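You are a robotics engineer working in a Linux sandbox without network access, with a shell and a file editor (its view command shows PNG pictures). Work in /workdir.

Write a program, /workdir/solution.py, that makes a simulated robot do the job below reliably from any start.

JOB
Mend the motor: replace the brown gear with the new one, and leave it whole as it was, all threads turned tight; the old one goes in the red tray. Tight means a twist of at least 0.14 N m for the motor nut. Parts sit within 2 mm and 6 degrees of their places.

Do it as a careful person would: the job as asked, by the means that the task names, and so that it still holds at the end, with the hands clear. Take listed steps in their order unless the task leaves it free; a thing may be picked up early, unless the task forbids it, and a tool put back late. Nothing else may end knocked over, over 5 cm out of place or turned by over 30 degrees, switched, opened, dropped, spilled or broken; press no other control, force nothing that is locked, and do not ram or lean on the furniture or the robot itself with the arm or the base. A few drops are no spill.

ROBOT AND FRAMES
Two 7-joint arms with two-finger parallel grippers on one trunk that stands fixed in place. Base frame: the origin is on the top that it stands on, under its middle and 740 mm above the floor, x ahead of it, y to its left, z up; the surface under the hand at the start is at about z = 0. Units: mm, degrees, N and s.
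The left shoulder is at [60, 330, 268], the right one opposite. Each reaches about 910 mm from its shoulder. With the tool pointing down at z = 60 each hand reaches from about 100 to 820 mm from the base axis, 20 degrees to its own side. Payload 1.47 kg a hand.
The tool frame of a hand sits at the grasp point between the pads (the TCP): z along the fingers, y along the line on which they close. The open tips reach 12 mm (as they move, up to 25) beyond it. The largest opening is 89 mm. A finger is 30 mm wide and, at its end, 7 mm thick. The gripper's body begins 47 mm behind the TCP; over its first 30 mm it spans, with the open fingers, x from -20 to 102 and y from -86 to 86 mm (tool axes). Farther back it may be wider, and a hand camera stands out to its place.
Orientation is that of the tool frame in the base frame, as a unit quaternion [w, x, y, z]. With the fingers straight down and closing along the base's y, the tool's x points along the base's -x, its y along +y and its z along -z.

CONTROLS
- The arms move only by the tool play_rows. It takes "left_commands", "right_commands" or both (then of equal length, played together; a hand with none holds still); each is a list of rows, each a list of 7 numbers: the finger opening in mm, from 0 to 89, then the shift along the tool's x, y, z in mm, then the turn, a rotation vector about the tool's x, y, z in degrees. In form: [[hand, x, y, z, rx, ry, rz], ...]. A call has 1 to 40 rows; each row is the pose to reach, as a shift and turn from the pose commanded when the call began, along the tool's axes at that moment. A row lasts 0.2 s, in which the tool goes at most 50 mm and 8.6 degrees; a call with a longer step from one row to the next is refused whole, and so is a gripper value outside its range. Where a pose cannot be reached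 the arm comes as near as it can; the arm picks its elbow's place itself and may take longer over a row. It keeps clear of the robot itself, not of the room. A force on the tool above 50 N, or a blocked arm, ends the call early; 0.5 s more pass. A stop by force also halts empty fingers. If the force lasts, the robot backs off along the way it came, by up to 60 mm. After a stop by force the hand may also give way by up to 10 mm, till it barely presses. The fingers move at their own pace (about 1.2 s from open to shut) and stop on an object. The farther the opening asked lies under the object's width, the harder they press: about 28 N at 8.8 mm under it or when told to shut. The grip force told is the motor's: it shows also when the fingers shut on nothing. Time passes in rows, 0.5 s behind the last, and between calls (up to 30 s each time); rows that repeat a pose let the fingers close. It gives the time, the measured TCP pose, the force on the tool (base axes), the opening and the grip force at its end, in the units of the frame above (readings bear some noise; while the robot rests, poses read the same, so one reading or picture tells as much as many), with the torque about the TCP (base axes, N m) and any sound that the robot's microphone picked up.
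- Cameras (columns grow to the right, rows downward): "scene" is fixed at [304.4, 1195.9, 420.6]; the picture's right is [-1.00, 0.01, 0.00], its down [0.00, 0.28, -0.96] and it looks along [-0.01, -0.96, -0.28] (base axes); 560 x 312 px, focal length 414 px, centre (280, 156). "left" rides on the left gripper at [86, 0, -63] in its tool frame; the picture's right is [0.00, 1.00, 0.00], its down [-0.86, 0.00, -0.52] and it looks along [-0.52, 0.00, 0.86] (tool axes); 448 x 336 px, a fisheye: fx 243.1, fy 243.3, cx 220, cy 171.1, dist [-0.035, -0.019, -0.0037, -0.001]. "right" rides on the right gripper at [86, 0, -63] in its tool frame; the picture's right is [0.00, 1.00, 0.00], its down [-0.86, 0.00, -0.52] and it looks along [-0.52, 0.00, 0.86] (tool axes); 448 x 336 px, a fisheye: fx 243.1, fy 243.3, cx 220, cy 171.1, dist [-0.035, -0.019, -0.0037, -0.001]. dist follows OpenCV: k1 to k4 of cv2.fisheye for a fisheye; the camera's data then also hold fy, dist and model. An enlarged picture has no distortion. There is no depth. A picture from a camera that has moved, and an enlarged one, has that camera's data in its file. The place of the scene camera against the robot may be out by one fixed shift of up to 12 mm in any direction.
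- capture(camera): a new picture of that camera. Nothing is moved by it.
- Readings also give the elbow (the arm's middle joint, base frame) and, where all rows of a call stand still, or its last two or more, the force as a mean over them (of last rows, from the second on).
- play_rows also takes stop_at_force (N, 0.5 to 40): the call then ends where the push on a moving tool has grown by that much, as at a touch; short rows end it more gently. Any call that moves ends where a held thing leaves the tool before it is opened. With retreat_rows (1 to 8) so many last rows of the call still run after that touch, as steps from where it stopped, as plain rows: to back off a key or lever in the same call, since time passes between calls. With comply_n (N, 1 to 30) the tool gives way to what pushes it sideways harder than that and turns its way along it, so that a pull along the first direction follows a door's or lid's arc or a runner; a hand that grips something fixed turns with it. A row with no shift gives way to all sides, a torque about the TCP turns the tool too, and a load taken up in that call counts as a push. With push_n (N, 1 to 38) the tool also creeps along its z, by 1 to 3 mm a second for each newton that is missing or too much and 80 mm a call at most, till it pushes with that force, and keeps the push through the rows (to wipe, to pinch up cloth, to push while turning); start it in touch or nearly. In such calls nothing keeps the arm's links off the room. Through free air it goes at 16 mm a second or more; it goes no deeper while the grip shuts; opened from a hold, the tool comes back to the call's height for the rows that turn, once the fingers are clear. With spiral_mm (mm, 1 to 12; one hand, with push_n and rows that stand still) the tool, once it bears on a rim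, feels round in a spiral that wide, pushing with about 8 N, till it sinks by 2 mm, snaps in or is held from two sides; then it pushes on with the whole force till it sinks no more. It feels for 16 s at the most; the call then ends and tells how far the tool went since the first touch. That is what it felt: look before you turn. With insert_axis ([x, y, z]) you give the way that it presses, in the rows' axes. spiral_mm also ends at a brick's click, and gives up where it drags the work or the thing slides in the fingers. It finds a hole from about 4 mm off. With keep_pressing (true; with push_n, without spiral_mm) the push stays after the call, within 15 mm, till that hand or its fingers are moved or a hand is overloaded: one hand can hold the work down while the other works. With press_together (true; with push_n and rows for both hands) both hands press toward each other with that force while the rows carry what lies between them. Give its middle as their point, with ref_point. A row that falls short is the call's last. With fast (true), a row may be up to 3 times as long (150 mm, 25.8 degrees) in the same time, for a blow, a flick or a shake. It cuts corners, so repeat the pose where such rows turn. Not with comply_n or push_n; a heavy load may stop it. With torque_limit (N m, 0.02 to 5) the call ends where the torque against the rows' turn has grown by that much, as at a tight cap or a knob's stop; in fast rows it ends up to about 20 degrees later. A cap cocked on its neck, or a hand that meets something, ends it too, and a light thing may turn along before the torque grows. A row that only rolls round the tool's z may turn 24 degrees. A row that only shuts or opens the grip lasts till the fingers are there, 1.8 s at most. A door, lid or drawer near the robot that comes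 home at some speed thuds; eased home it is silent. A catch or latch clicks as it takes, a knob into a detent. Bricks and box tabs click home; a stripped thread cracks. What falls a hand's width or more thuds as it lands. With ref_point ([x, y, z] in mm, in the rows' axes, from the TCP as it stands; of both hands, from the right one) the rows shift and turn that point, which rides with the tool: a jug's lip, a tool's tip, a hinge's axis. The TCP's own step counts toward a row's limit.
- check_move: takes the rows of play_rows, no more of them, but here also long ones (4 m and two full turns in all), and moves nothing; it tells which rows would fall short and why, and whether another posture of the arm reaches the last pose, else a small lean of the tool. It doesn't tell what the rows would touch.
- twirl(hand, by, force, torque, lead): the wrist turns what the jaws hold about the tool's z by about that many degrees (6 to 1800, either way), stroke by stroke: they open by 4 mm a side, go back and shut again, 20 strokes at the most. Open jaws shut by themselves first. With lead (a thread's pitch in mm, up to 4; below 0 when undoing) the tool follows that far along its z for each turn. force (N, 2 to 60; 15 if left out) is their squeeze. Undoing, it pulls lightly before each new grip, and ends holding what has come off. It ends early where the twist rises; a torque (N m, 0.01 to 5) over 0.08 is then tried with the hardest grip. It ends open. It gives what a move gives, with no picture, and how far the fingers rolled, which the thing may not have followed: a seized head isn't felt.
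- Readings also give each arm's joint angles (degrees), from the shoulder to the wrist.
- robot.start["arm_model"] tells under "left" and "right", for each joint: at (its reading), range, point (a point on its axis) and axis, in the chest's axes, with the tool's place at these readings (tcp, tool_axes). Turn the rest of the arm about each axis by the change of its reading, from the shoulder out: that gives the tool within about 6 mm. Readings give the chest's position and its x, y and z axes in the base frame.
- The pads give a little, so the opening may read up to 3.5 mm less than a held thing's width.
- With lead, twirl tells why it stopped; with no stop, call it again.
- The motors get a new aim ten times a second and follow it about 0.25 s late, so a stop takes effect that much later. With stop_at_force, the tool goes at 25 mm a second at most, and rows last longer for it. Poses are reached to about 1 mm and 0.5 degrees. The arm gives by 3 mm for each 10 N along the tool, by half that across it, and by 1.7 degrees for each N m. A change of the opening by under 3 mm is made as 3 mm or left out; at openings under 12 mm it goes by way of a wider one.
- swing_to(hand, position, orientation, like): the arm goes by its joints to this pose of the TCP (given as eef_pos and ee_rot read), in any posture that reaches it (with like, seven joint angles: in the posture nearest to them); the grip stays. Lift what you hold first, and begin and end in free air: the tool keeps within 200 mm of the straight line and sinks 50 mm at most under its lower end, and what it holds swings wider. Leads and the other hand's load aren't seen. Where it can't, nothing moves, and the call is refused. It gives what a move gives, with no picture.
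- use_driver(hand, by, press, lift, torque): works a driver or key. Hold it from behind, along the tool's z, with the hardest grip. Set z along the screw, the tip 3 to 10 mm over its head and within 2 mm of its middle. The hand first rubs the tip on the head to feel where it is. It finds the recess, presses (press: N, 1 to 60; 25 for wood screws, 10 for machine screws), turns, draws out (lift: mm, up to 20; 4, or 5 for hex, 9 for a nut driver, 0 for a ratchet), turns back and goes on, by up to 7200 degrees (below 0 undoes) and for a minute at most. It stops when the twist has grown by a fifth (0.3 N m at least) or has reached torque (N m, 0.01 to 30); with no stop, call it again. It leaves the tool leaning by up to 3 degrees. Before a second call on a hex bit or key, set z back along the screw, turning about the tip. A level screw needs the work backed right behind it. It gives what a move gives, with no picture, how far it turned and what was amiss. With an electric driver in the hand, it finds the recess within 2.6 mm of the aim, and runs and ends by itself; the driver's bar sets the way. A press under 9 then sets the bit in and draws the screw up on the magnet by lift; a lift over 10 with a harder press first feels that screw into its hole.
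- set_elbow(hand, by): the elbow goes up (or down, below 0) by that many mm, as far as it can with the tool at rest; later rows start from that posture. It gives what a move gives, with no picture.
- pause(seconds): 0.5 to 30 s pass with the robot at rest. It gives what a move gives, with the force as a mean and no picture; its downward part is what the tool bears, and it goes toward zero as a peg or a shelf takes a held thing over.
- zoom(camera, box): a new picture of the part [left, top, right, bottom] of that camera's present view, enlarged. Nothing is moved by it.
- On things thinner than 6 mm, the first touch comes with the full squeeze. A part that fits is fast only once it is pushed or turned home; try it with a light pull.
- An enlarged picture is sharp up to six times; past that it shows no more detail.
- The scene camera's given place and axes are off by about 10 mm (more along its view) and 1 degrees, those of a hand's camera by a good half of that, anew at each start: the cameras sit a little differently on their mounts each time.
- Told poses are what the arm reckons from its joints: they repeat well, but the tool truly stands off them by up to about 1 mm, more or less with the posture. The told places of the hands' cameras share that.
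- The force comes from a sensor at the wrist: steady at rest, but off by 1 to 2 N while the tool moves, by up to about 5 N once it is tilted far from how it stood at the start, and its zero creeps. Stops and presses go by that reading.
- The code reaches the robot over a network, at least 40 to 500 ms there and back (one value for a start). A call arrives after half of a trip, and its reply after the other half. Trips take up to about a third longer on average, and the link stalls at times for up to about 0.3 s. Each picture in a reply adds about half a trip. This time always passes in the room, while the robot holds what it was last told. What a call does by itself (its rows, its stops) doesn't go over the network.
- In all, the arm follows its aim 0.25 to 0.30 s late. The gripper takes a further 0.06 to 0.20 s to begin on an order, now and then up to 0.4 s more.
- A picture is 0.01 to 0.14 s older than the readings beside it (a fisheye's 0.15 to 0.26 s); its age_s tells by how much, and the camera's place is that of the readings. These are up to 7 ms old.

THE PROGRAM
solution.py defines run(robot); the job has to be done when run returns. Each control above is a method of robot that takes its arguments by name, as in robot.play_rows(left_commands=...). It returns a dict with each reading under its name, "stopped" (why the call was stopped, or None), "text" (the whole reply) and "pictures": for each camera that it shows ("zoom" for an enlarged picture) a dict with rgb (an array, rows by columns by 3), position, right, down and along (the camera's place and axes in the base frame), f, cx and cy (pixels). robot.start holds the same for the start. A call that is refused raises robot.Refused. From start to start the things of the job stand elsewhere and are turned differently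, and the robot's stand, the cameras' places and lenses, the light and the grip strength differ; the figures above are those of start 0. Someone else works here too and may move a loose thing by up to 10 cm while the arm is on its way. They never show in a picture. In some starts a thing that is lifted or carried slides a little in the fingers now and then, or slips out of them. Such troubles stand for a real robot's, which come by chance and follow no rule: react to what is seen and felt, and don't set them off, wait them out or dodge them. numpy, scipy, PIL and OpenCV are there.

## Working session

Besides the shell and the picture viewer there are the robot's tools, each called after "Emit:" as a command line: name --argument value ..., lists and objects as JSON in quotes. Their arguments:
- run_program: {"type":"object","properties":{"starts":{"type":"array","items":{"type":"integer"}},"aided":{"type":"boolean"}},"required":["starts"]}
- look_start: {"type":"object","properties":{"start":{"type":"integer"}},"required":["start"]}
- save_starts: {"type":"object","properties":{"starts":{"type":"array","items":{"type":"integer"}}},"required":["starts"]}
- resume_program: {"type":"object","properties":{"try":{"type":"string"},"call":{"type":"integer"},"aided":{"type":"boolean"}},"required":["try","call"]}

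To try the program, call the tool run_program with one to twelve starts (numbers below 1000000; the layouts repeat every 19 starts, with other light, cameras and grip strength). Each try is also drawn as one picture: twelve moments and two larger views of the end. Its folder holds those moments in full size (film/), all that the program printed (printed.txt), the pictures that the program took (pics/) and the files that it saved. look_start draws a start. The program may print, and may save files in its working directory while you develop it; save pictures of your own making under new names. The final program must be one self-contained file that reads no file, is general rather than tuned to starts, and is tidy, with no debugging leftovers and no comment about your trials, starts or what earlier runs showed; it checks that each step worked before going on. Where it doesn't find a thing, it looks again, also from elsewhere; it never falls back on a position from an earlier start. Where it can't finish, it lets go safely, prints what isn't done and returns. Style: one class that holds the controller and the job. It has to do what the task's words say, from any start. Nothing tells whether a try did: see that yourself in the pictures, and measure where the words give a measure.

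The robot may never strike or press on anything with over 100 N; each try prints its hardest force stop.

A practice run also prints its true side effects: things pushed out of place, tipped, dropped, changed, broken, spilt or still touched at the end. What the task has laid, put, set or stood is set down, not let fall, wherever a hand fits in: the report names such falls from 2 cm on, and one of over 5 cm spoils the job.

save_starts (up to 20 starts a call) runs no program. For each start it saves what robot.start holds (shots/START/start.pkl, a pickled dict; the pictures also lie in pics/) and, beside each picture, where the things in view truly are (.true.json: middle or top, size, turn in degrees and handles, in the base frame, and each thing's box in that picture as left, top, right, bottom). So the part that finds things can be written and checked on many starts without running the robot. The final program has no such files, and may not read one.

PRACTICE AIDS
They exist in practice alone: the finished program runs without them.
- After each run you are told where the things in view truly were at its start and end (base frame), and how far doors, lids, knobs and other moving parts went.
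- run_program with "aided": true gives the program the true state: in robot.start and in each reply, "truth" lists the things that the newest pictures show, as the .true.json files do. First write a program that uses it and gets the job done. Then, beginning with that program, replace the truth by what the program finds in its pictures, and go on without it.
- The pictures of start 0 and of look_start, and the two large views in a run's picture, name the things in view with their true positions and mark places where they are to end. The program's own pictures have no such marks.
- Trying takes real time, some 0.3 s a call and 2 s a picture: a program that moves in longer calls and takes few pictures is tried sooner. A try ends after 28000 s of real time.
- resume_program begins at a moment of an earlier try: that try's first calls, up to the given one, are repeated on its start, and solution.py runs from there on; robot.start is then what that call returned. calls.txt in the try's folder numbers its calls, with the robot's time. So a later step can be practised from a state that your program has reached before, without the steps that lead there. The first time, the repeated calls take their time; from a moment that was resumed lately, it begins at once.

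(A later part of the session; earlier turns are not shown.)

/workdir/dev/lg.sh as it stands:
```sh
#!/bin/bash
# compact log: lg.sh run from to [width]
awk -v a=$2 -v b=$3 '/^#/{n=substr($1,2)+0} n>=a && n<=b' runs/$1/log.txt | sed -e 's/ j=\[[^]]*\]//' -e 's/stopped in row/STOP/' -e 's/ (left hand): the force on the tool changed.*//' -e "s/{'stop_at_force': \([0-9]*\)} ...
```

```bash
cd /workdir && ls runs | tail -8; dev/lg.sh 025_start3 1 40 220
```

```text
024_start13
024_start5
025_start0
025_start12
025_start14
025_start16
025_start3
025_start5
#1 t=2.2 play p=[362.7, 460.3, 381.4] y=-0.0 F=[0.0, 0.3, 0.2] Mz=-0.01 w=88.8 
#2 t=3.6 swin {'position': [420.0, 310.0, 400.0]} p=[420.4, 309.3, 400.4] y=-44.9 F=[0.1, -0.3, -0.2] Mz=0.0 w=88.8 
#3 t=4.5 play p=[420.4, 309.4, 400.4] y=-44.9 F=[0.3, -0.3, 0.0] Mz=0.0 w=88.8 
#4 capture gear [416.0, 426.0, 26.0] y-135.0 t0; motor shell [227.0, 190.0, 83.0] y-135.0 t0; red axle washer [227.0, 190.0, 124.0] y-135.0 t0; motor nut [227.0, 190.0, 134.0] y-135.0 t0; motor parts board [373.0, 291.0,
#5 zoom 
 fit shell loose=1 share=0.32 [ 96.05 79.35 44.33 -15. -0.33 -7.19] [ 4.05 8.35 0.33 -15. -0.33 -7.19]
#6 zoom 
 fit shell loose=1 share=0.86 [236.87 195.25 44.05 -14.86 0.01 -0.75] [ -2.13 -0.25 0.05 -14.86 0.01 -0.75]
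#7 t=10.4 play p=[236.7, 195.4, 299.9] y=-146.8 F=[0.3, -0.1, -0.1] Mz=0.0 w=88.8 
#8 zoom 
 fit shell loose=1 share=0.89 [ 231.47 181.62 45.22 -134.72 -0.55 0.49] [ -5.39 -13.63 1.22 12.28 -0.55 0.49]
#9 t=13.1 play p=[186.1, 152.8, 194.8] y=-146.8 F=[0.1, -0.3, -0.4] Mz=0.01 w=88.8 
#10 zoom 
 fit shell loose=1 share=0.94 [ 231.87 182.42 44.79 -134.75 -0.69 0.55] [-0.27 0.05 0.79 12.25 -0.69 0.55]
#11 t=15.3 play p=[231.9, 182.3, 177.8] y=-146.8 F=[-0.2, 0.2, -0.5] Mz=0.0 w=88.8 
#12 zoom 
 fit shell loose=1 share=0.79 [ 232.28 182.69 45.09 -134.78 -0.49 0.38] [ 0.14 0.32 1.09 12.22 -0.49 0.38]
#13 t=18.5 play p=[231.7, 182.2, 177.6] y=73.1 F=[0.4, 0.3, -0.4] Mz=0.0 w=88.8 
#14 zoom 
 fit shell loose=1 share=0.76 [ 218.83 191.88 45.36 -134.85 0.72 -0.23] [-13.3 9.51 1.36 12.15 0.72 -0.23]
 calibration [ -7.78 1.65 1.56 0.45 -0.27 0.01 227.02 189.71] [ 0.01 -0.03 -0.13 0.01 0.01 0.07 -0.03 0.09 -0.02 -0.02 -0.05 0.09]
#15 t=24.1 swin {'position': [420.0, 310.0, 400.0]} p=[419.8, 309.9, 399.9] y=-44.9 F=[0.3, -0.7, -0.3] Mz=0.0 w=88.8 
#16 t=25.0 play p=[419.9, 310.0, 399.7] y=-45.0 F=[0.2, -0.5, -0.3] Mz=0.0 w=88.8 
#17 capture 
 survey [227.02 189.71] [504.2 478. 45. ] -133.87 [[414.2 427. ]] [370.11 249.08 12. 382.25 351.16 12. 431.26 304.03 12. 451.89 334.14 12. 513.33 374.95 12. ]
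#18 t=28.6 play p=[208.5, 170.2, 181.6] y=-133.8 F=[0.2, 0.4, -0.3] Mz=0.0 w=88.8 
#19 zoom 
 fit nut loose=0 share=0.18 [ 228.97 193.06 127. -154.79 0. 0. ] [ 1.95 3.35 0. -20.92 0. 0. ]
#20 t=30.7 play p=[208.2, 170.6, 221.9] y=-133.8 F=[0.3, 0.0, -0.8] Mz=0.0 w=88.8 
#21 zoom 
 fit nut loose=0 share=0.24 [ 228.94 192.56 127. -153.55 0. 0. ] [ 1.91 2.84 0. -19.67 0. 0. ]
#22 t=32.5 swin {'position': [199.299423197, 160.8779303527893, 300.0]} p=[198.9, 160.5, 299.8] y=-133.8 F=[0.1, 0.0, -0.1] Mz=0.01 w=88.8 
#23 t=33.4 play p=[198.8, 160.5, 299.7] y=-133.8 F=[0.4, -0.1, -0.2] Mz=0.01 w=88.8 
#24 capture 
#25 zoom 
 fit nut loose=1 share=0.21 [ 179.42 -114.25 129.66 -76.26 -20.62 -19.41] [ 3.39 -12.96 2.66 57.61 -20.62 -19.41]
#26 zoom 
 fit nut loose=1 share=0.31 [ -52.85 6.52 124. -131.61 -5.05 1.66] [ 5.13 -7.69 -3. 2.26 -5.05 1.66]
#27 zoom 
 fit nut loose=1 share=0.22 [ 238.48 -10.14 143.08 -178.68 -17.43 3.76] [ -8.05 -1.86 16.08 -44.81 -17.43 3.76]
#28 zoom 
 fit nut loose=1 share=0.32 [ 32.01 177.38 125.55 -135.14 -4.52 7.35] [-15.01 -0.33 -1.45 -1.27 -4.52 7.35]
#29 zoom 
 fit nut loose=1 share=0.12 [ -70.1 -59.42 123.22 -112.54 -23.27 24.85] [ -7.62 -25.64 -3.78 21.33 -23.27 24.85]
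#30 zoom 
 fit nut loose=1 share=1.00 [ 226.22 187.13 125.26 -134.64 -8.55 1.69] [-3.8 -1.08 -1.74 -0.77 -8.55 1.69]
#31 t=40.0 play p=[207.8, 167.4, 182.1] y=-133.9 F=[0.6, 0.0, -0.4] Mz=0.01 w=88.8 
#32 zoom 
 fit nut loose=0 share=0.25 [ 229.29 192.99 127. -159.4 0. 0. ] [ 3.06 5.85 0. -25.53 0. 0. ]
#33 t=41.7 swin {'position': [199.299423197, 160.8779303527893, 300.0]} p=[199.5, 161.1, 300.1] y=-133.8 F=[0.2, -0.2, -0.2] Mz=0.01 w=88.8 
#34 t=42.6 play p=[199.2, 160.9, 299.9] y=-133.8 F=[0.0, -0.4, -0.4] Mz=0.01 w=88.8 
#35 capture 
#36 t=45.1 swin {'position': [420.0, 310.0, 400.0]} p=[420.5, 310.5, 400.3] y=-45.2 F=[0.2, -0.2, 0.0] Mz=0.0 w=88.8 
#37 t=46.0 play p=[420.3, 310.1, 400.2] y=-45.3 F=[0.4, -0.3, -0.1] Mz=0.01 w=88.8 
#38 capture 
#39 zoom 
 fit nut loose=1 share=0.19 [ 520.06 302.42 152.61 -135.33 1.2 -0.94] [-3.96 0.21 25.61 -1.46 1.2 -0.94]
#40 zoom 
 fit nut loose=1 share=0.22 [ 516.95 341.19 161.3 -162.71 -2.12 -9.79] [ -1.07 13.47 34.3 -28.83 -2.12 -9.79]
```

```bash
cd /workdir && sed -i 's/got = j.fit(p, name, guess, \(.*\), bool(loose))$/got = j.fit(p, name, guess, \1, bool(loose))[0]/' dev/ov.py && grep -n "got = " dev/ov.py && grep -n "fit nut" runs/025_start{0,5,12,14,16}/log.txt | head -30 | cut -c1-150; rm -f /tmp/m.png; python3 dev/ov.py /tmp/m.png 025_start3:19 025_start3:19:t 025_start0:19 025_start0:19:t && ls -la /tmp/m.png
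```

```text
37:        got = j.fit(p, name, guess, 6 if np.linalg.norm((pose - guess)[:2]) < 6 else 14, bool(loose))[0]
runs/025_start0/log.txt:56:    fit nut loose=0 share=0.22 [ 229.74  264.64  127.   -137.19    0.      0.  ] [ 2.58  3.77  0.   -3.34  0.    0.  ]
runs/025_start0/log.txt:59:    fit nut loose=0 share=0.58 [ 226.97  260.98  127.   -134.97    0.      0.  ] [-0.19  0.11  0.   -1.12  0.    0.  ]
runs/025_start0/log.txt:82:    fit nut loose=0 share=0.97 [558.47 484.52  12.   -43.74   0.     0.  ] [0.12 0.37 0.   0.11 0.   0.  ]
runs/025_start0/log.txt:83:    fit nut loose=1 share=0.97 [558.5  484.55  12.05 -43.73   0.07  -0.1 ] [ 0.15  0.4   0.05  0.12  0.07 -0.1 ]
runs/025_start0/log.txt:292:    fit nut loose=0 share=0.93 [557.97 484.35  12.   -43.74   0.     0.  ] [-0.5  -0.17  0.   -0.    0.    0.  ]
runs/025_start0/log.txt:293:    fit nut loose=1 share=0.92 [558.08 484.47  12.35 -43.66   0.08  -0.13] [-0.39 -0.05  0.35  0.08  0.08 -0.13]
runs/025_start0/log.txt:301:    fit nut loose=0 share=0.53 [222.06 234.12 154.6  -14.62   0.     0.  ] [-0.68  0.24  0.   -6.77  0.    0.  ]
runs/025_start0/log.txt:302:    fit nut loose=1 share=0.54 [221.92 234.16 154.68 -14.06  -0.41   0.73] [-0.82  0.27  0.08 -6.22 -0.41  0.73]
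runs/025_start5/log.txt:35:    fit nut loose=0 share=0.19 [ 300.22  192.75  127.   -155.57    0.      0.  ] [  1.89   2.77   0.   -21.74   0.     0.  
runs/025_start5/log.txt:38:    fit nut loose=0 share=0.31 [ 300.7   192.43  127.   -165.22    0.      0.  ] [  2.36   2.44   0.   -31.4    0.     0.  
runs/025_start5/log.txt:43:    fit nut loose=1 share=0.12 [ 240.08  -99.31  126.75 -139.71   -0.77   10.53] [ 6.24  1.7  -0.25 -5.89 -0.77 10.53]
runs/025_start5/log.txt:45:    fit nut loose=1 share=0.97 [ 297.26  187.96  123.63 -134.51   -5.57    2.79] [-2.57 -3.53 -3.37 -0.68 -5.57  2.79]
runs/025_start5/log.txt:48:    fit nut loose=0 share=0.22 [ 299.89  192.74  127.   -152.9     0.      0.  ] [  2.62   4.79   0.   -19.07   0.     0.  
runs/025_start5/log.txt:53:    fit nut loose=1 share=0.25 [ 296.32  -33.79  110.54 -115.67  -14.3     3.9 ] [ -8.01 -28.78 -16.46  18.16 -14.3    3.9 
runs/025_start5/log.txt:55:    fit nut loose=1 share=0.25 [  94.51  178.12  123.92 -135.86   -2.45    5.47] [-20.83  -2.87  -3.08  -2.04  -2.45   5.47
runs/025_start5/log.txt:57:    fit nut loose=1 share=0.24 [  27.27  -11.27  124.73 -118.07   15.95  -20.86] [ 22.94 -10.75  -2.27  15.75  15.95 -20.86
runs/025_start5/log.txt:59:    fit nut loose=1 share=0.19 [ 496.44  139.46  108.18 -133.34   -3.22  -24.29] [ 19.61  -7.02 -18.82   0.48  -3.22 -24.29
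runs/025_start5/log.txt:64:    fit nut loose=1 share=0.25 [ 587.19  300.44  122.48 -133.84    0.33    3.04] [-2.14  2.45 -4.52 -0.02  0.33  3.04]
runs/025_start5/log.txt:66:    fit nut loose=1 share=0.22 [ 469.8  -117.51  128.24 -167.75   -6.87  -19.24] [ 13.97  -9.     1.24 -33.93  -6.87 -19.24
runs/025_start5/log.txt:68:    fit nut loose=1 share=0.29 [ -10.07  100.04  115.29 -117.43   19.13    0.69] [ -8.4   -4.44 -11.71  16.4   19.13   0.69
runs/025_start5/log.txt:70:    fit nut loose=1 share=0.21 [ 589.99  341.4   114.74 -113.73   -5.64   20.73] [ -8.34 -16.59 -12.26  20.09  -5.64  20.73
runs/025_start5/log.txt:72:    fit nut loose=1 share=0.33 [ 569.11  158.33  139.75 -158.78   -1.37    0.41] [ -3.72   2.84  12.75 -24.96  -1.37   0.41
runs/025_start5/log.txt:74:    fit nut loose=1 share=0.35 [500.04 160.22 136.23 -99.1  -21.3  -17.67] [  2.21  -1.27   9.23  34.72 -21.3  -17.67]
runs/025_start5/log.txt:79:    fit nut loose=1 share=0.14 [ 271.49 -104.57  129.66 -140.57   -2.03   -4.7 ] [ 4.66 -3.56  2.66 -6.75 -2.03 -4.7 ]
runs/025_start5/log.txt:81:    fit nut loose=1 share=0.03 [  18.34  190.38  126.79 -126.52    4.46    4.02] [11.01  9.4  -0.21  7.31  4.46  4.02]
runs/025_start5/log.txt:83:    fit nut loose=1 share=0.14 [ 603.3   287.06   88.73 -138.83   -8.7    -8.21] [ 13.96  -4.92 -38.27  -5.01  -8.7   -8.21
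runs/025_start5/log.txt:85:    fit nut loose=1 share=0.36 [  69.54  133.52  189.49 -151.01   15.38  -12.22] [ 69.71  44.03  62.49 -17.18  15.38 -12.22
runs/025_start5/log.txt:87:    fit nut loose=1 share=0.29 [ 572.59  155.28  127.48 -154.39    9.38    0.24] [  1.25   1.29   0.48 -20.57   9.38   0.24
runs/025_start5/log.txt:89:    fit nut loose=1 share=0.32 [ 492.64  156.23  136.7  -137.51   -6.8     3.99] [-5.2   2.24  9.7  -3.69 -6.8   3.99]
runs/025_start5/log.txt:94:    fit nut loose=1 share=0.42 [ 330.56 -141.24  115.18  -86.8     9.75  -21.21] [ -2.27 -40.23 -11.82  47.02   9.75 -21.21
fit nut loose=0 share=0.19 [ 229.01  193.07  127.   -154.77    0.      0.  ] [  1.99   3.36   0.   -20.9    0.     0.  ]
fit nut loose=0 share=0.19 [ 229.01  193.07  127.   -154.77    0.      0.  ] [  1.99   3.36   0.   -20.9    0.     0.  ]
fit shell loose=1 share=0.36 [476.87  94.46  55.22   0.54   7.49  -5.5 ] [18.87 12.96 11.22  0.54  7.49 -5.5 ]
fit shell loose=1 share=0.36 [476.87  94.46  55.22   0.54   7.49  -5.5 ] [18.87 12.96 11.22  0.54  7.49 -5.5 ]
-rw-r--r-- 1 agent agent 982957 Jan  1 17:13 /tmp/m.png
```

View /tmp/m.png

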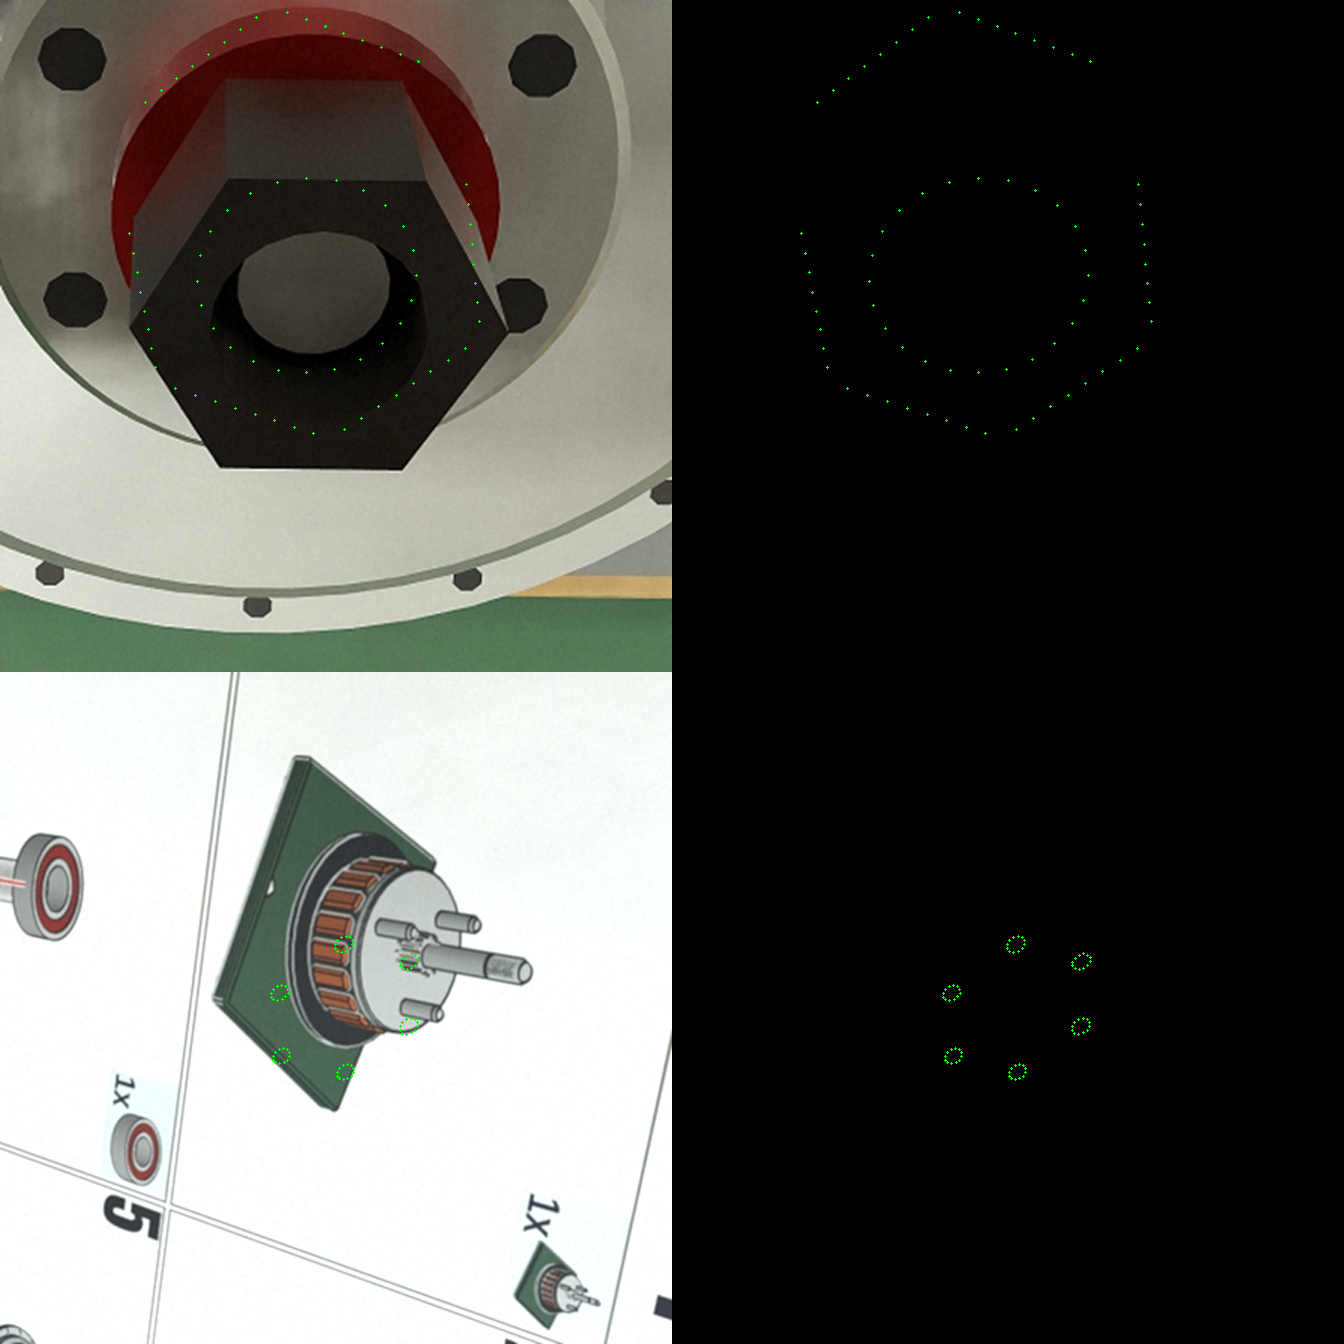

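```bash
cd /workdir && dev/lg.sh 025_start0 1 36 170 | grep -v play; echo; grep -n "SETBACK" runs/025_start*/log.txt | cut -c1-160; ls runs
```

```text
#2 t=4.5 swin {'position': [420.0, 310.0, 400.0]} p=[420.2, 310.7, 399.6] y=-44.9 F=[0.0, -0.1, 0.3] Mz=0.0 w=88.9 
#4 capture gear [416.0, 496.0, 26.0] y-135.0 t0; motor shell [227.0, 261.0, 83.0] y-135.0 t0; red axle washer [227.0, 261.0, 124.0] y-135.0 t0; motor nut [227.0, 261.0, 1
#5 zoom 
 fit shell loose=1 share=0.24 [98.94 89.46 47.1 13.06 1.19 0.56] [ 6.94 15.46 3.1 13.06 1.19 0.56]
#6 zoom 
 fit shell loose=1 share=0.19 [392.31 89.13 49.74 -17.79 -6.48 2.4 ] [ 0.31 -14.87 5.74 -17.79 -6.48 2.4 ]
#7 zoom 
 fit shell loose=1 share=0.29 [112.79 57.1 53.79 5.62 -0.69 -1.8 ] [20.79 10.1 9.79 5.62 -0.69 -1.8 ]
#8 zoom 
 fit shell loose=1 share=0.24 [665. 362.42 34.96 4.18 3.24 -1.08] [ 7.5 13.92 -9.04 4.18 3.24 -1.08]
#9 zoom 
 fit shell loose=1 share=0.14 [655.47 311.02 60.24 -4.41 -11.47 -3.79] [-12.53 7.52 16.24 -4.41 -11.47 -3.79]
#10 zoom 
 fit shell loose=1 share=0.31 [494.02 77.76 39.33 -24.98 -1.6 2.32] [ -1.48 -23.24 -4.67 -24.98 -1.6 2.32]
#11 t=16.4 swin {'position': [330.0, 250.0, 400.0]} p=[330.0, 249.6, 400.1] y=-135.1 F=[0.0, -0.1, -0.1] Mz=0.0 w=88.9 
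#13 capture 
#14 zoom 
 fit shell loose=1 share=0.32 [ 77.58 61.41 35.92 -18.74 2.1 -5.64] [ -3.92 5.41 -8.08 -18.74 2.1 -5.64]
#15 zoom 
 fit shell loose=1 share=0.15 [415.09 446.93 33.22 26.71 -6.37 5.83] [-21.91 -23.07 -10.78 26.71 -6.37 5.83]
#16 zoom 
 fit shell loose=1 share=0.08 [470.7 445.46 46.07 -31.32 1.4 -0.83] [ 11.2 -0.54 2.07 -31.32 1.4 -0.83]
#17 zoom 
 fit shell loose=1 share=0.39 [485.91 87.22 41.98 -23.56 2.32 -0.98] [ 2.41 -18.28 -2.02 -23.56 2.32 -0.98]
#18 zoom 
 fit shell loose=1 share=0.14 [ 92.49 265.11 31.68 17.13 2.4 3.91] [ 0.49 8.11 -12.32 17.13 2.4 3.91]
#19 zoom 
 fit shell loose=1 share=0.26 [480.92 88.12 43.34 19.44 2.24 -1.43] [22.92 6.62 -0.66 19.44 2.24 -1.43]
#20 t=26.4 swin {'position': [450.0, 450.0, 380.0]} p=[450.2, 450.5, 379.9] y=-135.0 F=[-0.1, 0.1, -0.1] Mz=-0.02 w=88.9 
#22 capture red tray [504.0, 549.0, 24.0] y-135.0 t0
#23 zoom 
 fit shell loose=1 share=0.83 [221.31 252.34 36.43 -15.44 -0.28 -0.34] [ -5.69 -6.16 -7.57 -15.44 -0.28 -0.34]
#25 zoom 
 fit shell loose=1 share=0.92 [ 223.57 250.88 39.85 -135.37 -0.48 -0.26] [ 2.25 -1.47 -4.15 0.63 -0.48 -0.26]
#27 zoom 
 fit shell loose=1 share=0.94 [ 223.21 250.93 39.8 -135.35 -0.66 -0.15] [ 0.01 -0.61 -4.2 0.65 -0.66 -0.15]
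#29 zoom 
 fit shell loose=1 share=0.83 [ 222.87 251.63 39.82 -135.37 -0.56 -0.11] [-0.34 0.1 -4.18 0.63 -0.56 -0.11]
#31 zoom 
 fit shell loose=1 share=0.74 [ 224.64 270.68 40.17 -135.25 0.28 0.33] [ 1.43 19.14 -3.83 0.75 0.28 0.33]
 calibration [ -2.76 -5.42 -8.22 0.11 -0.17 -0.46 227.16 260.87] [-0.02 0.09 -0.04 -0.1 -0.09 -0.06 0.11 0.08 -0.06 0. -0.1 0.14]
#32 t=46.7 swin {'position': [420.0, 310.0, 400.0]} p=[420.0, 309.5, 400.6] y=-45.2 F=[-0.2, 0.2, -0.2] Mz=0.01 w=88.9 
#34 capture 
 survey [227.16 260.87] [502.3 547.3 45. ] -133.85 [[415.3 496.3]] [369.21 322.13 12. 382.74 422.84 12. 433.22 374.34 12. 452.39 405.85 12. 558.32 484.36 12. ]
#36 zoom 
 fit nut loose=0 share=0.22 [ 229.74 264.64 127. -137.19 0. 0. ] [ 2.58 3.77 0. -3.34 0. 0. ]

runs/025_start12/log.txt:50:    SETBACK the arm was stopped on its way
runs/025_start12/log.txt:71:    SETBACK the arm was stopped on its way
runs/025_start12/log.txt:88:    SETBACK the arm was stopped on its way
runs/025_start12/log.txt:109:    SETBACK the arm was stopped on its way
runs/025_start12/log.txt:126:    SETBACK the arm was stopped on its way
runs/025_start12/log.txt:147:    SETBACK the arm was stopped on its way
runs/025_start14/log.txt:111:    SETBACK the nut was not found in the motor
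runs/025_start14/log.txt:169:    SETBACK the arm was stopped on its way
runs/025_start14/log.txt:173:    SETBACK the arm was stopped on its way
runs/025_start14/log.txt:175:    SETBACK it found no way there; nothing moved
runs/025_start14/log.txt:177:    SETBACK it found no way there; nothing moved
runs/025_start14/log.txt:179:    SETBACK it found no way there; nothing moved
runs/025_start16/log.txt:121:    SETBACK the nut was not found in the motor
runs/025_start16/log.txt:215:    SETBACK the nut was not found in the motor
runs/025_start16/log.txt:321:    SETBACK the nut was not found in the motor
runs/025_start16/log.txt:461:    SETBACK the retainer slipped out of the fingers
runs/025_start16/log.txt:626:    SETBACK the washer slipped out of the fingers
runs/025_start3/log.txt:137:    SETBACK the nut was not found in the motor
runs/025_start3/log.txt:237:    SETBACK the nut was not found in the motor
runs/025_start3/log.txt:337:    SETBACK the nut was not found in the motor
runs/025_start3/log.txt:443:    SETBACK the nut was not found in the motor
runs/025_start3/log.txt:561:    SETBACK the nut was not found in the motor
runs/025_start3/log.txt:667:    SETBACK the nut was not found in the motor
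runs/025_start5/log.txt:96:    SETBACK the arm was stopped on its way
002_start0
003_start0
004_start0
005_start0
006_start0
007_start0
008_start0
009_start0
010_start0
011_start0
012_start0
013_start0
014_start0
015_start0
016_start1
016_start14
016_start2
016_start3
017_start4
017_start5
017_start6
017_start7
017_start8
017_start9
018_start10
018_start100
018_start101
018_start102
018_start103
018_start11
018_start12
018_start13
018_start15
018_start16
018_start17
018_start18
019_start0
019_start1
019_start2
020_start0
020_start12
020_start13
020_start3
021_start13
022_start13
023_start13
024_start13
024_start5
025_start0
025_start12
025_start14
025_start16
025_start3
025_start5
```

```bash
cd /workdir && sed -n 445,480p runs/025_start16/log.txt | sed -e 's/ j=\[[^]]*\]//' | cut -c1-260; echo ......; sed -n 612,665p runs/025_start16/log.txt | sed -e 's/ j=\[[^]]*\]//' | cut -c1-260
```

```text
#297 t=440.4 play  p=[226.7, 189.8, 166.8] y=-118.6 F=[-0.2, 0.4, -0.4] Mz=-0.01 w=27.2 
#298 t=444.4 play  p=[431.4, 302.5, 52.9] y=-118.9 F=[0.0, 0.8, 0.0] Mz=0.0 w=27.2 
#299 t=446.7 play {'stop_at_force': 3} p=[432.1, 302.3, 37.6] y=-118.9 F=[0.3, 0.4, 0.3] Mz=-0.01 w=27.2 stopped in row 8 (left hand): the force on the tool changed by as much as was asked; the commanded pose now lies on the row's line, as far along as the too
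#300 t=448.8 play  p=[431.9, 302.3, 83.2] y=-118.9 F=[0.2, 0.4, 0.0] Mz=-0.01 w=36.4 
#301 t=450.8 play  p=[418.5, 278.8, 125.2] y=-118.9 F=[-0.1, 0.3, 0.1] Mz=0.0 w=36.4 
#302 zoom axle bearing [433.0, 302.0, 16.0] y-135.0 t0
    fit bearing loose=0 share=1.00 [ 432.34  302.32   12.   -133.77    0.      0.  ] [0.27 0.07 0.   0.   0.   0.  ]
    fit bearing loose=1 share=1.00 [ 432.45  302.58   12.75 -133.77   -0.21    0.27] [ 0.38  0.33  0.75  0.   -0.21  0.27]
#303 t=454.0 play  p=[216.6, 164.7, 181.6] y=-111.3 F=[0.0, 0.1, 0.0] Mz=0.0 w=36.4 
#304 zoom 
    fit gear set loose=0 share=0.61 [ 227.04  190.13   75.   -104.67    0.      0.  ] [-0.15  0.2   0.   29.1   0.    0.  ]
#305 t=456.1 play  p=[227.1, 189.8, 138.0] y=-111.3 F=[0.0, 0.4, -0.3] Mz=0.0 w=32.4 
#306 t=457.6 play {'stop_at_force': 5} p=[226.9, 190.1, 119.8] y=-111.3 F=[0.0, 0.6, 0.0] Mz=-0.01 w=32.4 
#307 t=459.2 play  p=[226.9, 190.1, 119.8] y=-111.3 F=[0.3, 0.6, 0.0] Mz=0.0 w=20.3 
#308 t=461.2 play {'stop_at_force': 14} p=[227.0, 189.9, 145.7] y=-111.3 F=[0.4, 0.5, -0.7] Mz=0.06 w=11.5 stopped in row 7 (left hand): the held thing left the tool; the commanded pose is now the measured one
#309 t=462.4 paus {'seconds': 0.5} p=[227.0, 189.9, 145.7] y=-111.3 F=[1.0, 0.4, -0.2] Mz=0.04 w=11.5 
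    SETBACK the retainer slipped out of the fingers
#310 t=464.3 play  p=[216.6, 164.5, 176.9] y=-111.4 F=[0.2, 0.7, 0.2] Mz=-0.01 w=30.1 
#311 zoom gear [218.0, 167.0, 81.0] y-134.0 t0; gear [250.0, 201.0, 81.0] y-133.0 t0; blue gear retainer [219.0, 198.0, 94.0] y-134.0 t0; motor nut [558.0, 412.0, 20.0] y17.0 t0; brown gear [206.0, 211.0, 81.0] y-133.0 t0; motor core [224.0, 193.0, 74.0] y-134
    fit retainer loose=0 share=0.07 [ 236.84  182.85   12.   -110.05    0.      0.  ] [ 9.84 -7.05  0.   -5.38  0.    0.  ]
    fit retainer loose=1 share=0.08 [ 234.94  180.25    4.71 -110.17    1.49    6.28] [ 7.94 -9.65 -7.29 -5.5   1.49  6.28]
#312 t=467.3 swin {'position': [199.3297353107618, 161.01477104076378, 300.0]} p=[199.6, 161.2, 299.8] y=-133.8 F=[-0.1, 0.6, 0.3] Mz=-0.03 w=30.1 
#313 t=468.2 play  p=[199.3, 161.0, 300.3] y=-133.8 F=[-0.3, 0.6, 0.3] Mz=-0.02 w=30.1 
#314 capture gear [416.0, 426.0, 26.0] y-135.0 t0
#315 zoom 
    fit retainer loose=1 share=0.16 [222.46 188.17  16.92 -95.96  -3.24  -4.86] [-13.54  -7.73   4.92   8.71  -3.24  -4.86]
    fit retainer loose=1 share=0.20 [229.54 194.89 103.87 -95.06  18.63 -25.54] [ -7.66  -2.44  63.87   9.6   18.63 -25.54]
    fit retainer loose=1 share=0.53 [ 224.23  193.81   93.   -103.84    2.21   -3.88] [-14.27  -5.05  23.     0.83   2.21  -3.88]
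#316 t=496.4 play  p=[214.4, 169.1, 177.0] y=-111.5 F=[-0.3, 0.4, 0.1] Mz=0.0 w=30.1 
#317 zoom 
    fit retainer loose=0 share=0.19 [ 224.94  195.61   93.   -104.68    0.      0.  ] [ 0.71  1.8   0.   -0.85  0.    0.  ]
    fit retainer loose=1 share=0.35 [ 224.56  194.02   88.   -102.64    2.17   -2.77] [ 0.33  0.21 -5.    1.19 -0.04  1.12]
#318 t=499.2 play  p=[214.4, 169.0, 177.2] y=-111.5 F=[0.0, 0.3, -0.2] Mz=0.0 w=30.1 
#319 zoom 
    fit retainer loose=0 share=0.39 [ 224.07  193.8    88.   -103.96    0.      0.  ] [-0.49 -0.22  0.   -1.31  0.    0.  ]
    fit retainer loose=1 share=0.35 [ 224.6   194.08   88.2  -102.71    2.6    -3.21] [ 0.04  0.05  0.2  -0.06  0.43 -0.45]
......
#407 t=670.1 play  p=[224.1, 193.4, 173.8] y=-118.6 F=[0.5, 0.2, -0.1] Mz=-0.01 w=51.1 
#408 t=672.1 play  p=[224.2, 193.3, 171.2] y=-118.6 F=[0.2, 0.3, 0.2] Mz=-0.01 w=22.3 
#409 t=674.6 play {'stop_at_force': 8} p=[224.7, 192.7, 146.7] y=-118.6 F=[0.2, 0.9, 0.3] Mz=0.0 w=22.3 stopped in row 9 (left hand): the force on the tool changed by as much as was asked; the commanded pose now lies on the row's line, as far along as the tool
    proud shell -0.52
#410 t=675.7 play  p=[224.0, 193.3, 176.8] y=-118.5 F=[0.3, 0.3, -0.1] Mz=-0.01 w=22.3 
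#411 t=678.8 play  p=[441.1, 309.5, 125.0] y=-111.1 F=[0.1, 0.3, -0.1] Mz=-0.01 w=33.1 
#412 zoom gear [205.0, 212.0, 81.0] y-134.0 t0; gear [250.0, 201.0, 81.0] y-134.0 t0; motor shell [225.0, 193.0, 83.0] y-134.0 t0
    fit washer loose=0 share=0.88 [ 450.87  334.17   12.   -133.77    0.      0.  ] [ 0.13 -0.49  0.    0.    0.    0.  ]
    fit washer loose=1 share=0.88 [ 450.91  334.32   12.39 -133.77    0.37   -0.01] [ 0.17 -0.33  0.39  0.    0.37 -0.01]
#413 t=681.1 play  p=[451.4, 334.4, 46.5] y=-111.2 F=[0.1, 0.3, -0.1] Mz=-0.01 w=36.4 
#414 t=682.2 play {'stop_at_force': 5} p=[451.4, 334.5, 38.1] y=-111.2 F=[0.5, 0.6, 0.0] Mz=-0.01 w=36.4 
#415 t=683.7 play  p=[451.5, 334.5, 38.0] y=-111.2 F=[0.5, 0.5, 0.1] Mz=-0.01 w=23.2 
#416 t=687.0 play  p=[259.2, 199.8, 181.4] y=-111.2 F=[0.6, 0.5, 0.5] Mz=-0.01 w=0.0 stopped in row 13 (left hand): the held thing left the tool; the commanded pose is now the measured one
#417 t=688.2 paus {'seconds': 0.5} p=[259.2, 199.8, 181.3] y=-111.2 F=[0.6, 0.3, 0.3] Mz=-0.01 w=0.0 
    SETBACK the washer slipped out of the fingers
#418 t=689.1 play  p=[259.2, 199.8, 181.3] y=-111.2 F=[0.5, 0.5, 0.1] Mz=-0.01 w=0.0 
#419 t=690.0 swin {'position': [259.2, 199.8, 181.4]} p=[259.2, 199.8, 181.3] y=-111.2 F=[0.6, 0.4, 0.3] Mz=-0.01 w=0.0 
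#420 t=691.3 play  p=[249.4, 174.4, 177.0] y=-111.2 F=[0.1, 0.1, -0.1] Mz=-0.01 w=32.8 
#421 zoom red axle washer [379.0, 261.0, 15.0] y-14.0 t180
    fit washer loose=0 share=0.00 [ 266.3   209.     12.   -133.69    0.      0.  ] [7.1 9.2 0.  0.  0.  0. ]
    fit washer loose=1 share=0.00 [ 266.3   209.     12.   -133.69    0.      0.  ] [7.1 9.2 0.  0.  0.  0. ]
#422 t=693.0 swin {'position': [231.5297353107618, 170.9147710407638, 300.0]} p=[231.6, 170.7, 300.2] y=-133.8 F=[0.3, 0.5, 0.2] Mz=-0.01 w=32.8 
#423 t=693.9 play  p=[231.7, 170.5, 300.0] y=-133.8 F=[0.5, 0.8, 0.1] Mz=-0.01 w=32.8 
#424 capture 
#425 zoom 
    fit washer loose=1 share=1.00 [ 380.77  261.89    6.72 -133.69    3.21   -8.34] [ 1.57  0.59 -5.28  0.    3.21 -8.34]
#426 t=697.3 play  p=[370.4, 237.0, 125.1] y=-111.4 F=[-0.2, 0.6, 0.1] Mz=0.0 w=32.8 
#427 zoom 
    fit washer loose=0 share=0.36 [ 377.72  258.87    6.72 -133.69    0.      0.  ] [-3.05 -3.02  0.    0.    0.    0.  ]
    fit washer loose=1 share=0.85 [ 378.5   261.13   12.4  -133.69    0.17    0.1 ] [-2.27 -0.76  5.68  0.   -3.03  8.44]
#428 t=699.6 play  p=[377.8, 261.2, 46.9] y=-111.4 F=[0.0, 0.5, -0.2] Mz=-0.01 w=36.0 
#429 t=700.7 play {'stop_at_force': 5} p=[378.8, 261.0, 38.2] y=-111.3 F=[0.0, 0.3, 0.1] Mz=-0.01 w=36.0 
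#430 t=702.2 play  p=[378.7, 260.9, 38.2] y=-111.3 F=[0.0, 0.2, 0.4] Mz=0.0 w=24.8 
#431 t=705.5 play  p=[214.5, 167.6, 182.1] y=-111.3 F=[0.3, 0.6, 0.0] Mz=0.0 w=24.8 
#432 zoom red axle washer [215.0, 168.0, 159.0] y-14.0 t180
    fit shell loose=0 share=1.00 [ 224.64  192.66   44.   -134.27    0.      0.  ] [ 0.49 -0.21  0.    0.61  0.    0.  ]
#433 zoom red axle washer [215.0, 167.0, 159.0] y-14.0 t180
    fit washer loose=0 share=0.82 [ 214.81  167.15  156.3  -133.69    0.      0.  ] [ 0.26 -0.59  0.    0.    0.    0.  ]
    fit washer loose=1 share=0.85 [ 214.45  166.09  155.22 -133.69   -1.03    0.49] [-0.1  -1.64 -1.08  0.   -1.03  0.49]
    offset [-0.31  0.45 25.8 ] [ 0.14 -0.   25.8 ] 0.0
#434 t=707.6 play  p=[224.5, 192.9, 182.2] y=-111.3 F=[-0.1, 0.4, -0.1] Mz=-0.01 w=24.8 
#435 t=709.7 play {'stop_at_force': 10} p=[224.1, 192.8, 159.7] y=-111.3 F=[0.1, 0.4, -0.2] Mz=-0.01 w=24.5 stopped in row 7 (left hand): the force on the tool changed by as much as was asked; the commanded pose now lies on the row's line, as far along as the 
    lowered 11.9
#436 t=712.7 play {'push_n': 8, 'spiral_mm': 3} p=[224.1, 193.0, 147.1] y=-111.6 F=[-0.1, 0.9, 0.4] Mz=-0.01 w=24.5 the left tool went since the first touch: [-0.2, 0.5, -12.2] | stopped in row 2 (left hand): it sank and bears again, or is held from two sides;
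#437 t=713.9 paus {'seconds': 0.5} p=[224.2, 193.0, 147.1] y=-111.6 F=[0.2, 0.6, 0.1] Mz=-0.01 w=24.5 
    lowered -0.7
#438 t=715.6 play  p=[224.2, 193.0, 191.9] y=-111.6 F=[0.2, 0.5, 0.1] Mz=-0.01 w=32.0 
#439 t=717.5 play  p=[224.6, 192.9, 176.0] y=-111.6 F=[0.4, 0.3, 0.0] Mz=-0.01 w=15.1 
#440 t=720.0 play {'stop_at_force': 8} p=[225.2, 192.1, 151.9] y=-111.6 F=[0.2, 0.8, 1.3] Mz=-0.01 w=15.1 stopped in row 9 (left hand): the force on the tool changed by as much as was asked; the commanded pose now lies on the row's line, as far along as the to
    proud washer -0.27
#441 t=721.1 play  p=[224.3, 192.9, 177.5] y=-111.6 F=[0.5, 0.6, 0.0] Mz=-0.01 w=15.1 
#442 t=722.1 play  p=[224.3, 192.9, 177.2] y=-111.6 F=[0.3, 0.7, -0.1] Mz=-0.01 w=15.1 
#443 t=723.0 swin {'position': [224.63560565071163, 192.6589614239392, 177.0]} p=[224.3, 192.9, 177.2] y=-111.6 F=[0.3, 0.6, -0.1] Mz=-0.01 w=15.1 
#444 t=726.7 play  p=[539.2, 392.0, 125.4] y=-133.8 F=[0.0, 0.5, 0.4] Mz=-0.01 w=29.2 
```

```bash
cd /workdir && sed -n 92,104p runs/025_start5/log.txt | cut -c1-330; cat runs/025_start16/printed.txt | tail; ls runs/025_start16
```

```text
#62 capture 
#63 zoom 
    fit nut loose=1 share=0.42 [ 330.56 -141.24  115.18  -86.8     9.75  -21.21] [ -2.27 -40.23 -11.82  47.02   9.75 -21.21]
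#64 t=103.8 play  p=[324.2, -105.3, 200.3] y=-133.8 F=[-0.5, 0.8, 1.2] Mz=0.01 w=89.2 j=[-1, 21, 68, 110, -23, 65, 122] left hand out of reach, approached as far as the arm can: row 16 (row 16: the arm would meet the other arm; short by 22.0 mm and 1.0 degrees)
    SETBACK the arm was stopped on its way
#65 t=105.0 play  p=[324.2, -104.2, 200.4] y=-133.9 F=[0.3, 0.4, 0.1] Mz=0.02 w=88.8 j=[-2, 21, 68, 110, -22, 64, 120] 
#66 t=106.2 swin {'position': [324.2, -105.3, 200.3]} p=[323.5, -105.5, 200.4] y=-133.9 F=[0.1, 0.2, 0.3] Mz=0.0 w=88.8 j=[-2, 21, 68, 110, -22, 64, 121] 
#67 t=109.2 play  p=[279.3, 170.3, 181.6] y=-133.8 F=[0.4, -0.3, 0.1] Mz=0.01 w=88.8 j=[-90, 57, 133, 155, -39, 75, 118] 
#68 zoom hub motor leaflet [503.0, 27.0, 133.0] y-133.0 t0
    fit nut loose=0 share=0.24 [ 300.31  192.45  127.   -154.68    0.      0.  ] [  1.97   2.47   0.   -20.86   0.     0.  ]
#69 t=112.2 play  p=[279.0, 170.8, 221.9] y=-133.8 F=[0.3, 0.1, -0.1] Mz=0.0 w=88.8 j=[-89, 58, 138, 150, -35, 82, 117] 
#70 zoom 
    fit nut loose=0 share=0.24 [300.26 192.25 127.   -94.08   0.     0.  ] [ 1.93  2.27  0.   39.74  0.    0.  ]
Setback: the nut was not found in the motor
Setback: the nut was not found in the motor
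Setback: the nut was not found in the motor
Setback: the retainer slipped out of the fingers
Setback: the washer slipped out of the fingers
calls.txt
film
film.png
log.txt
pics
printed.txt
solution.py
```

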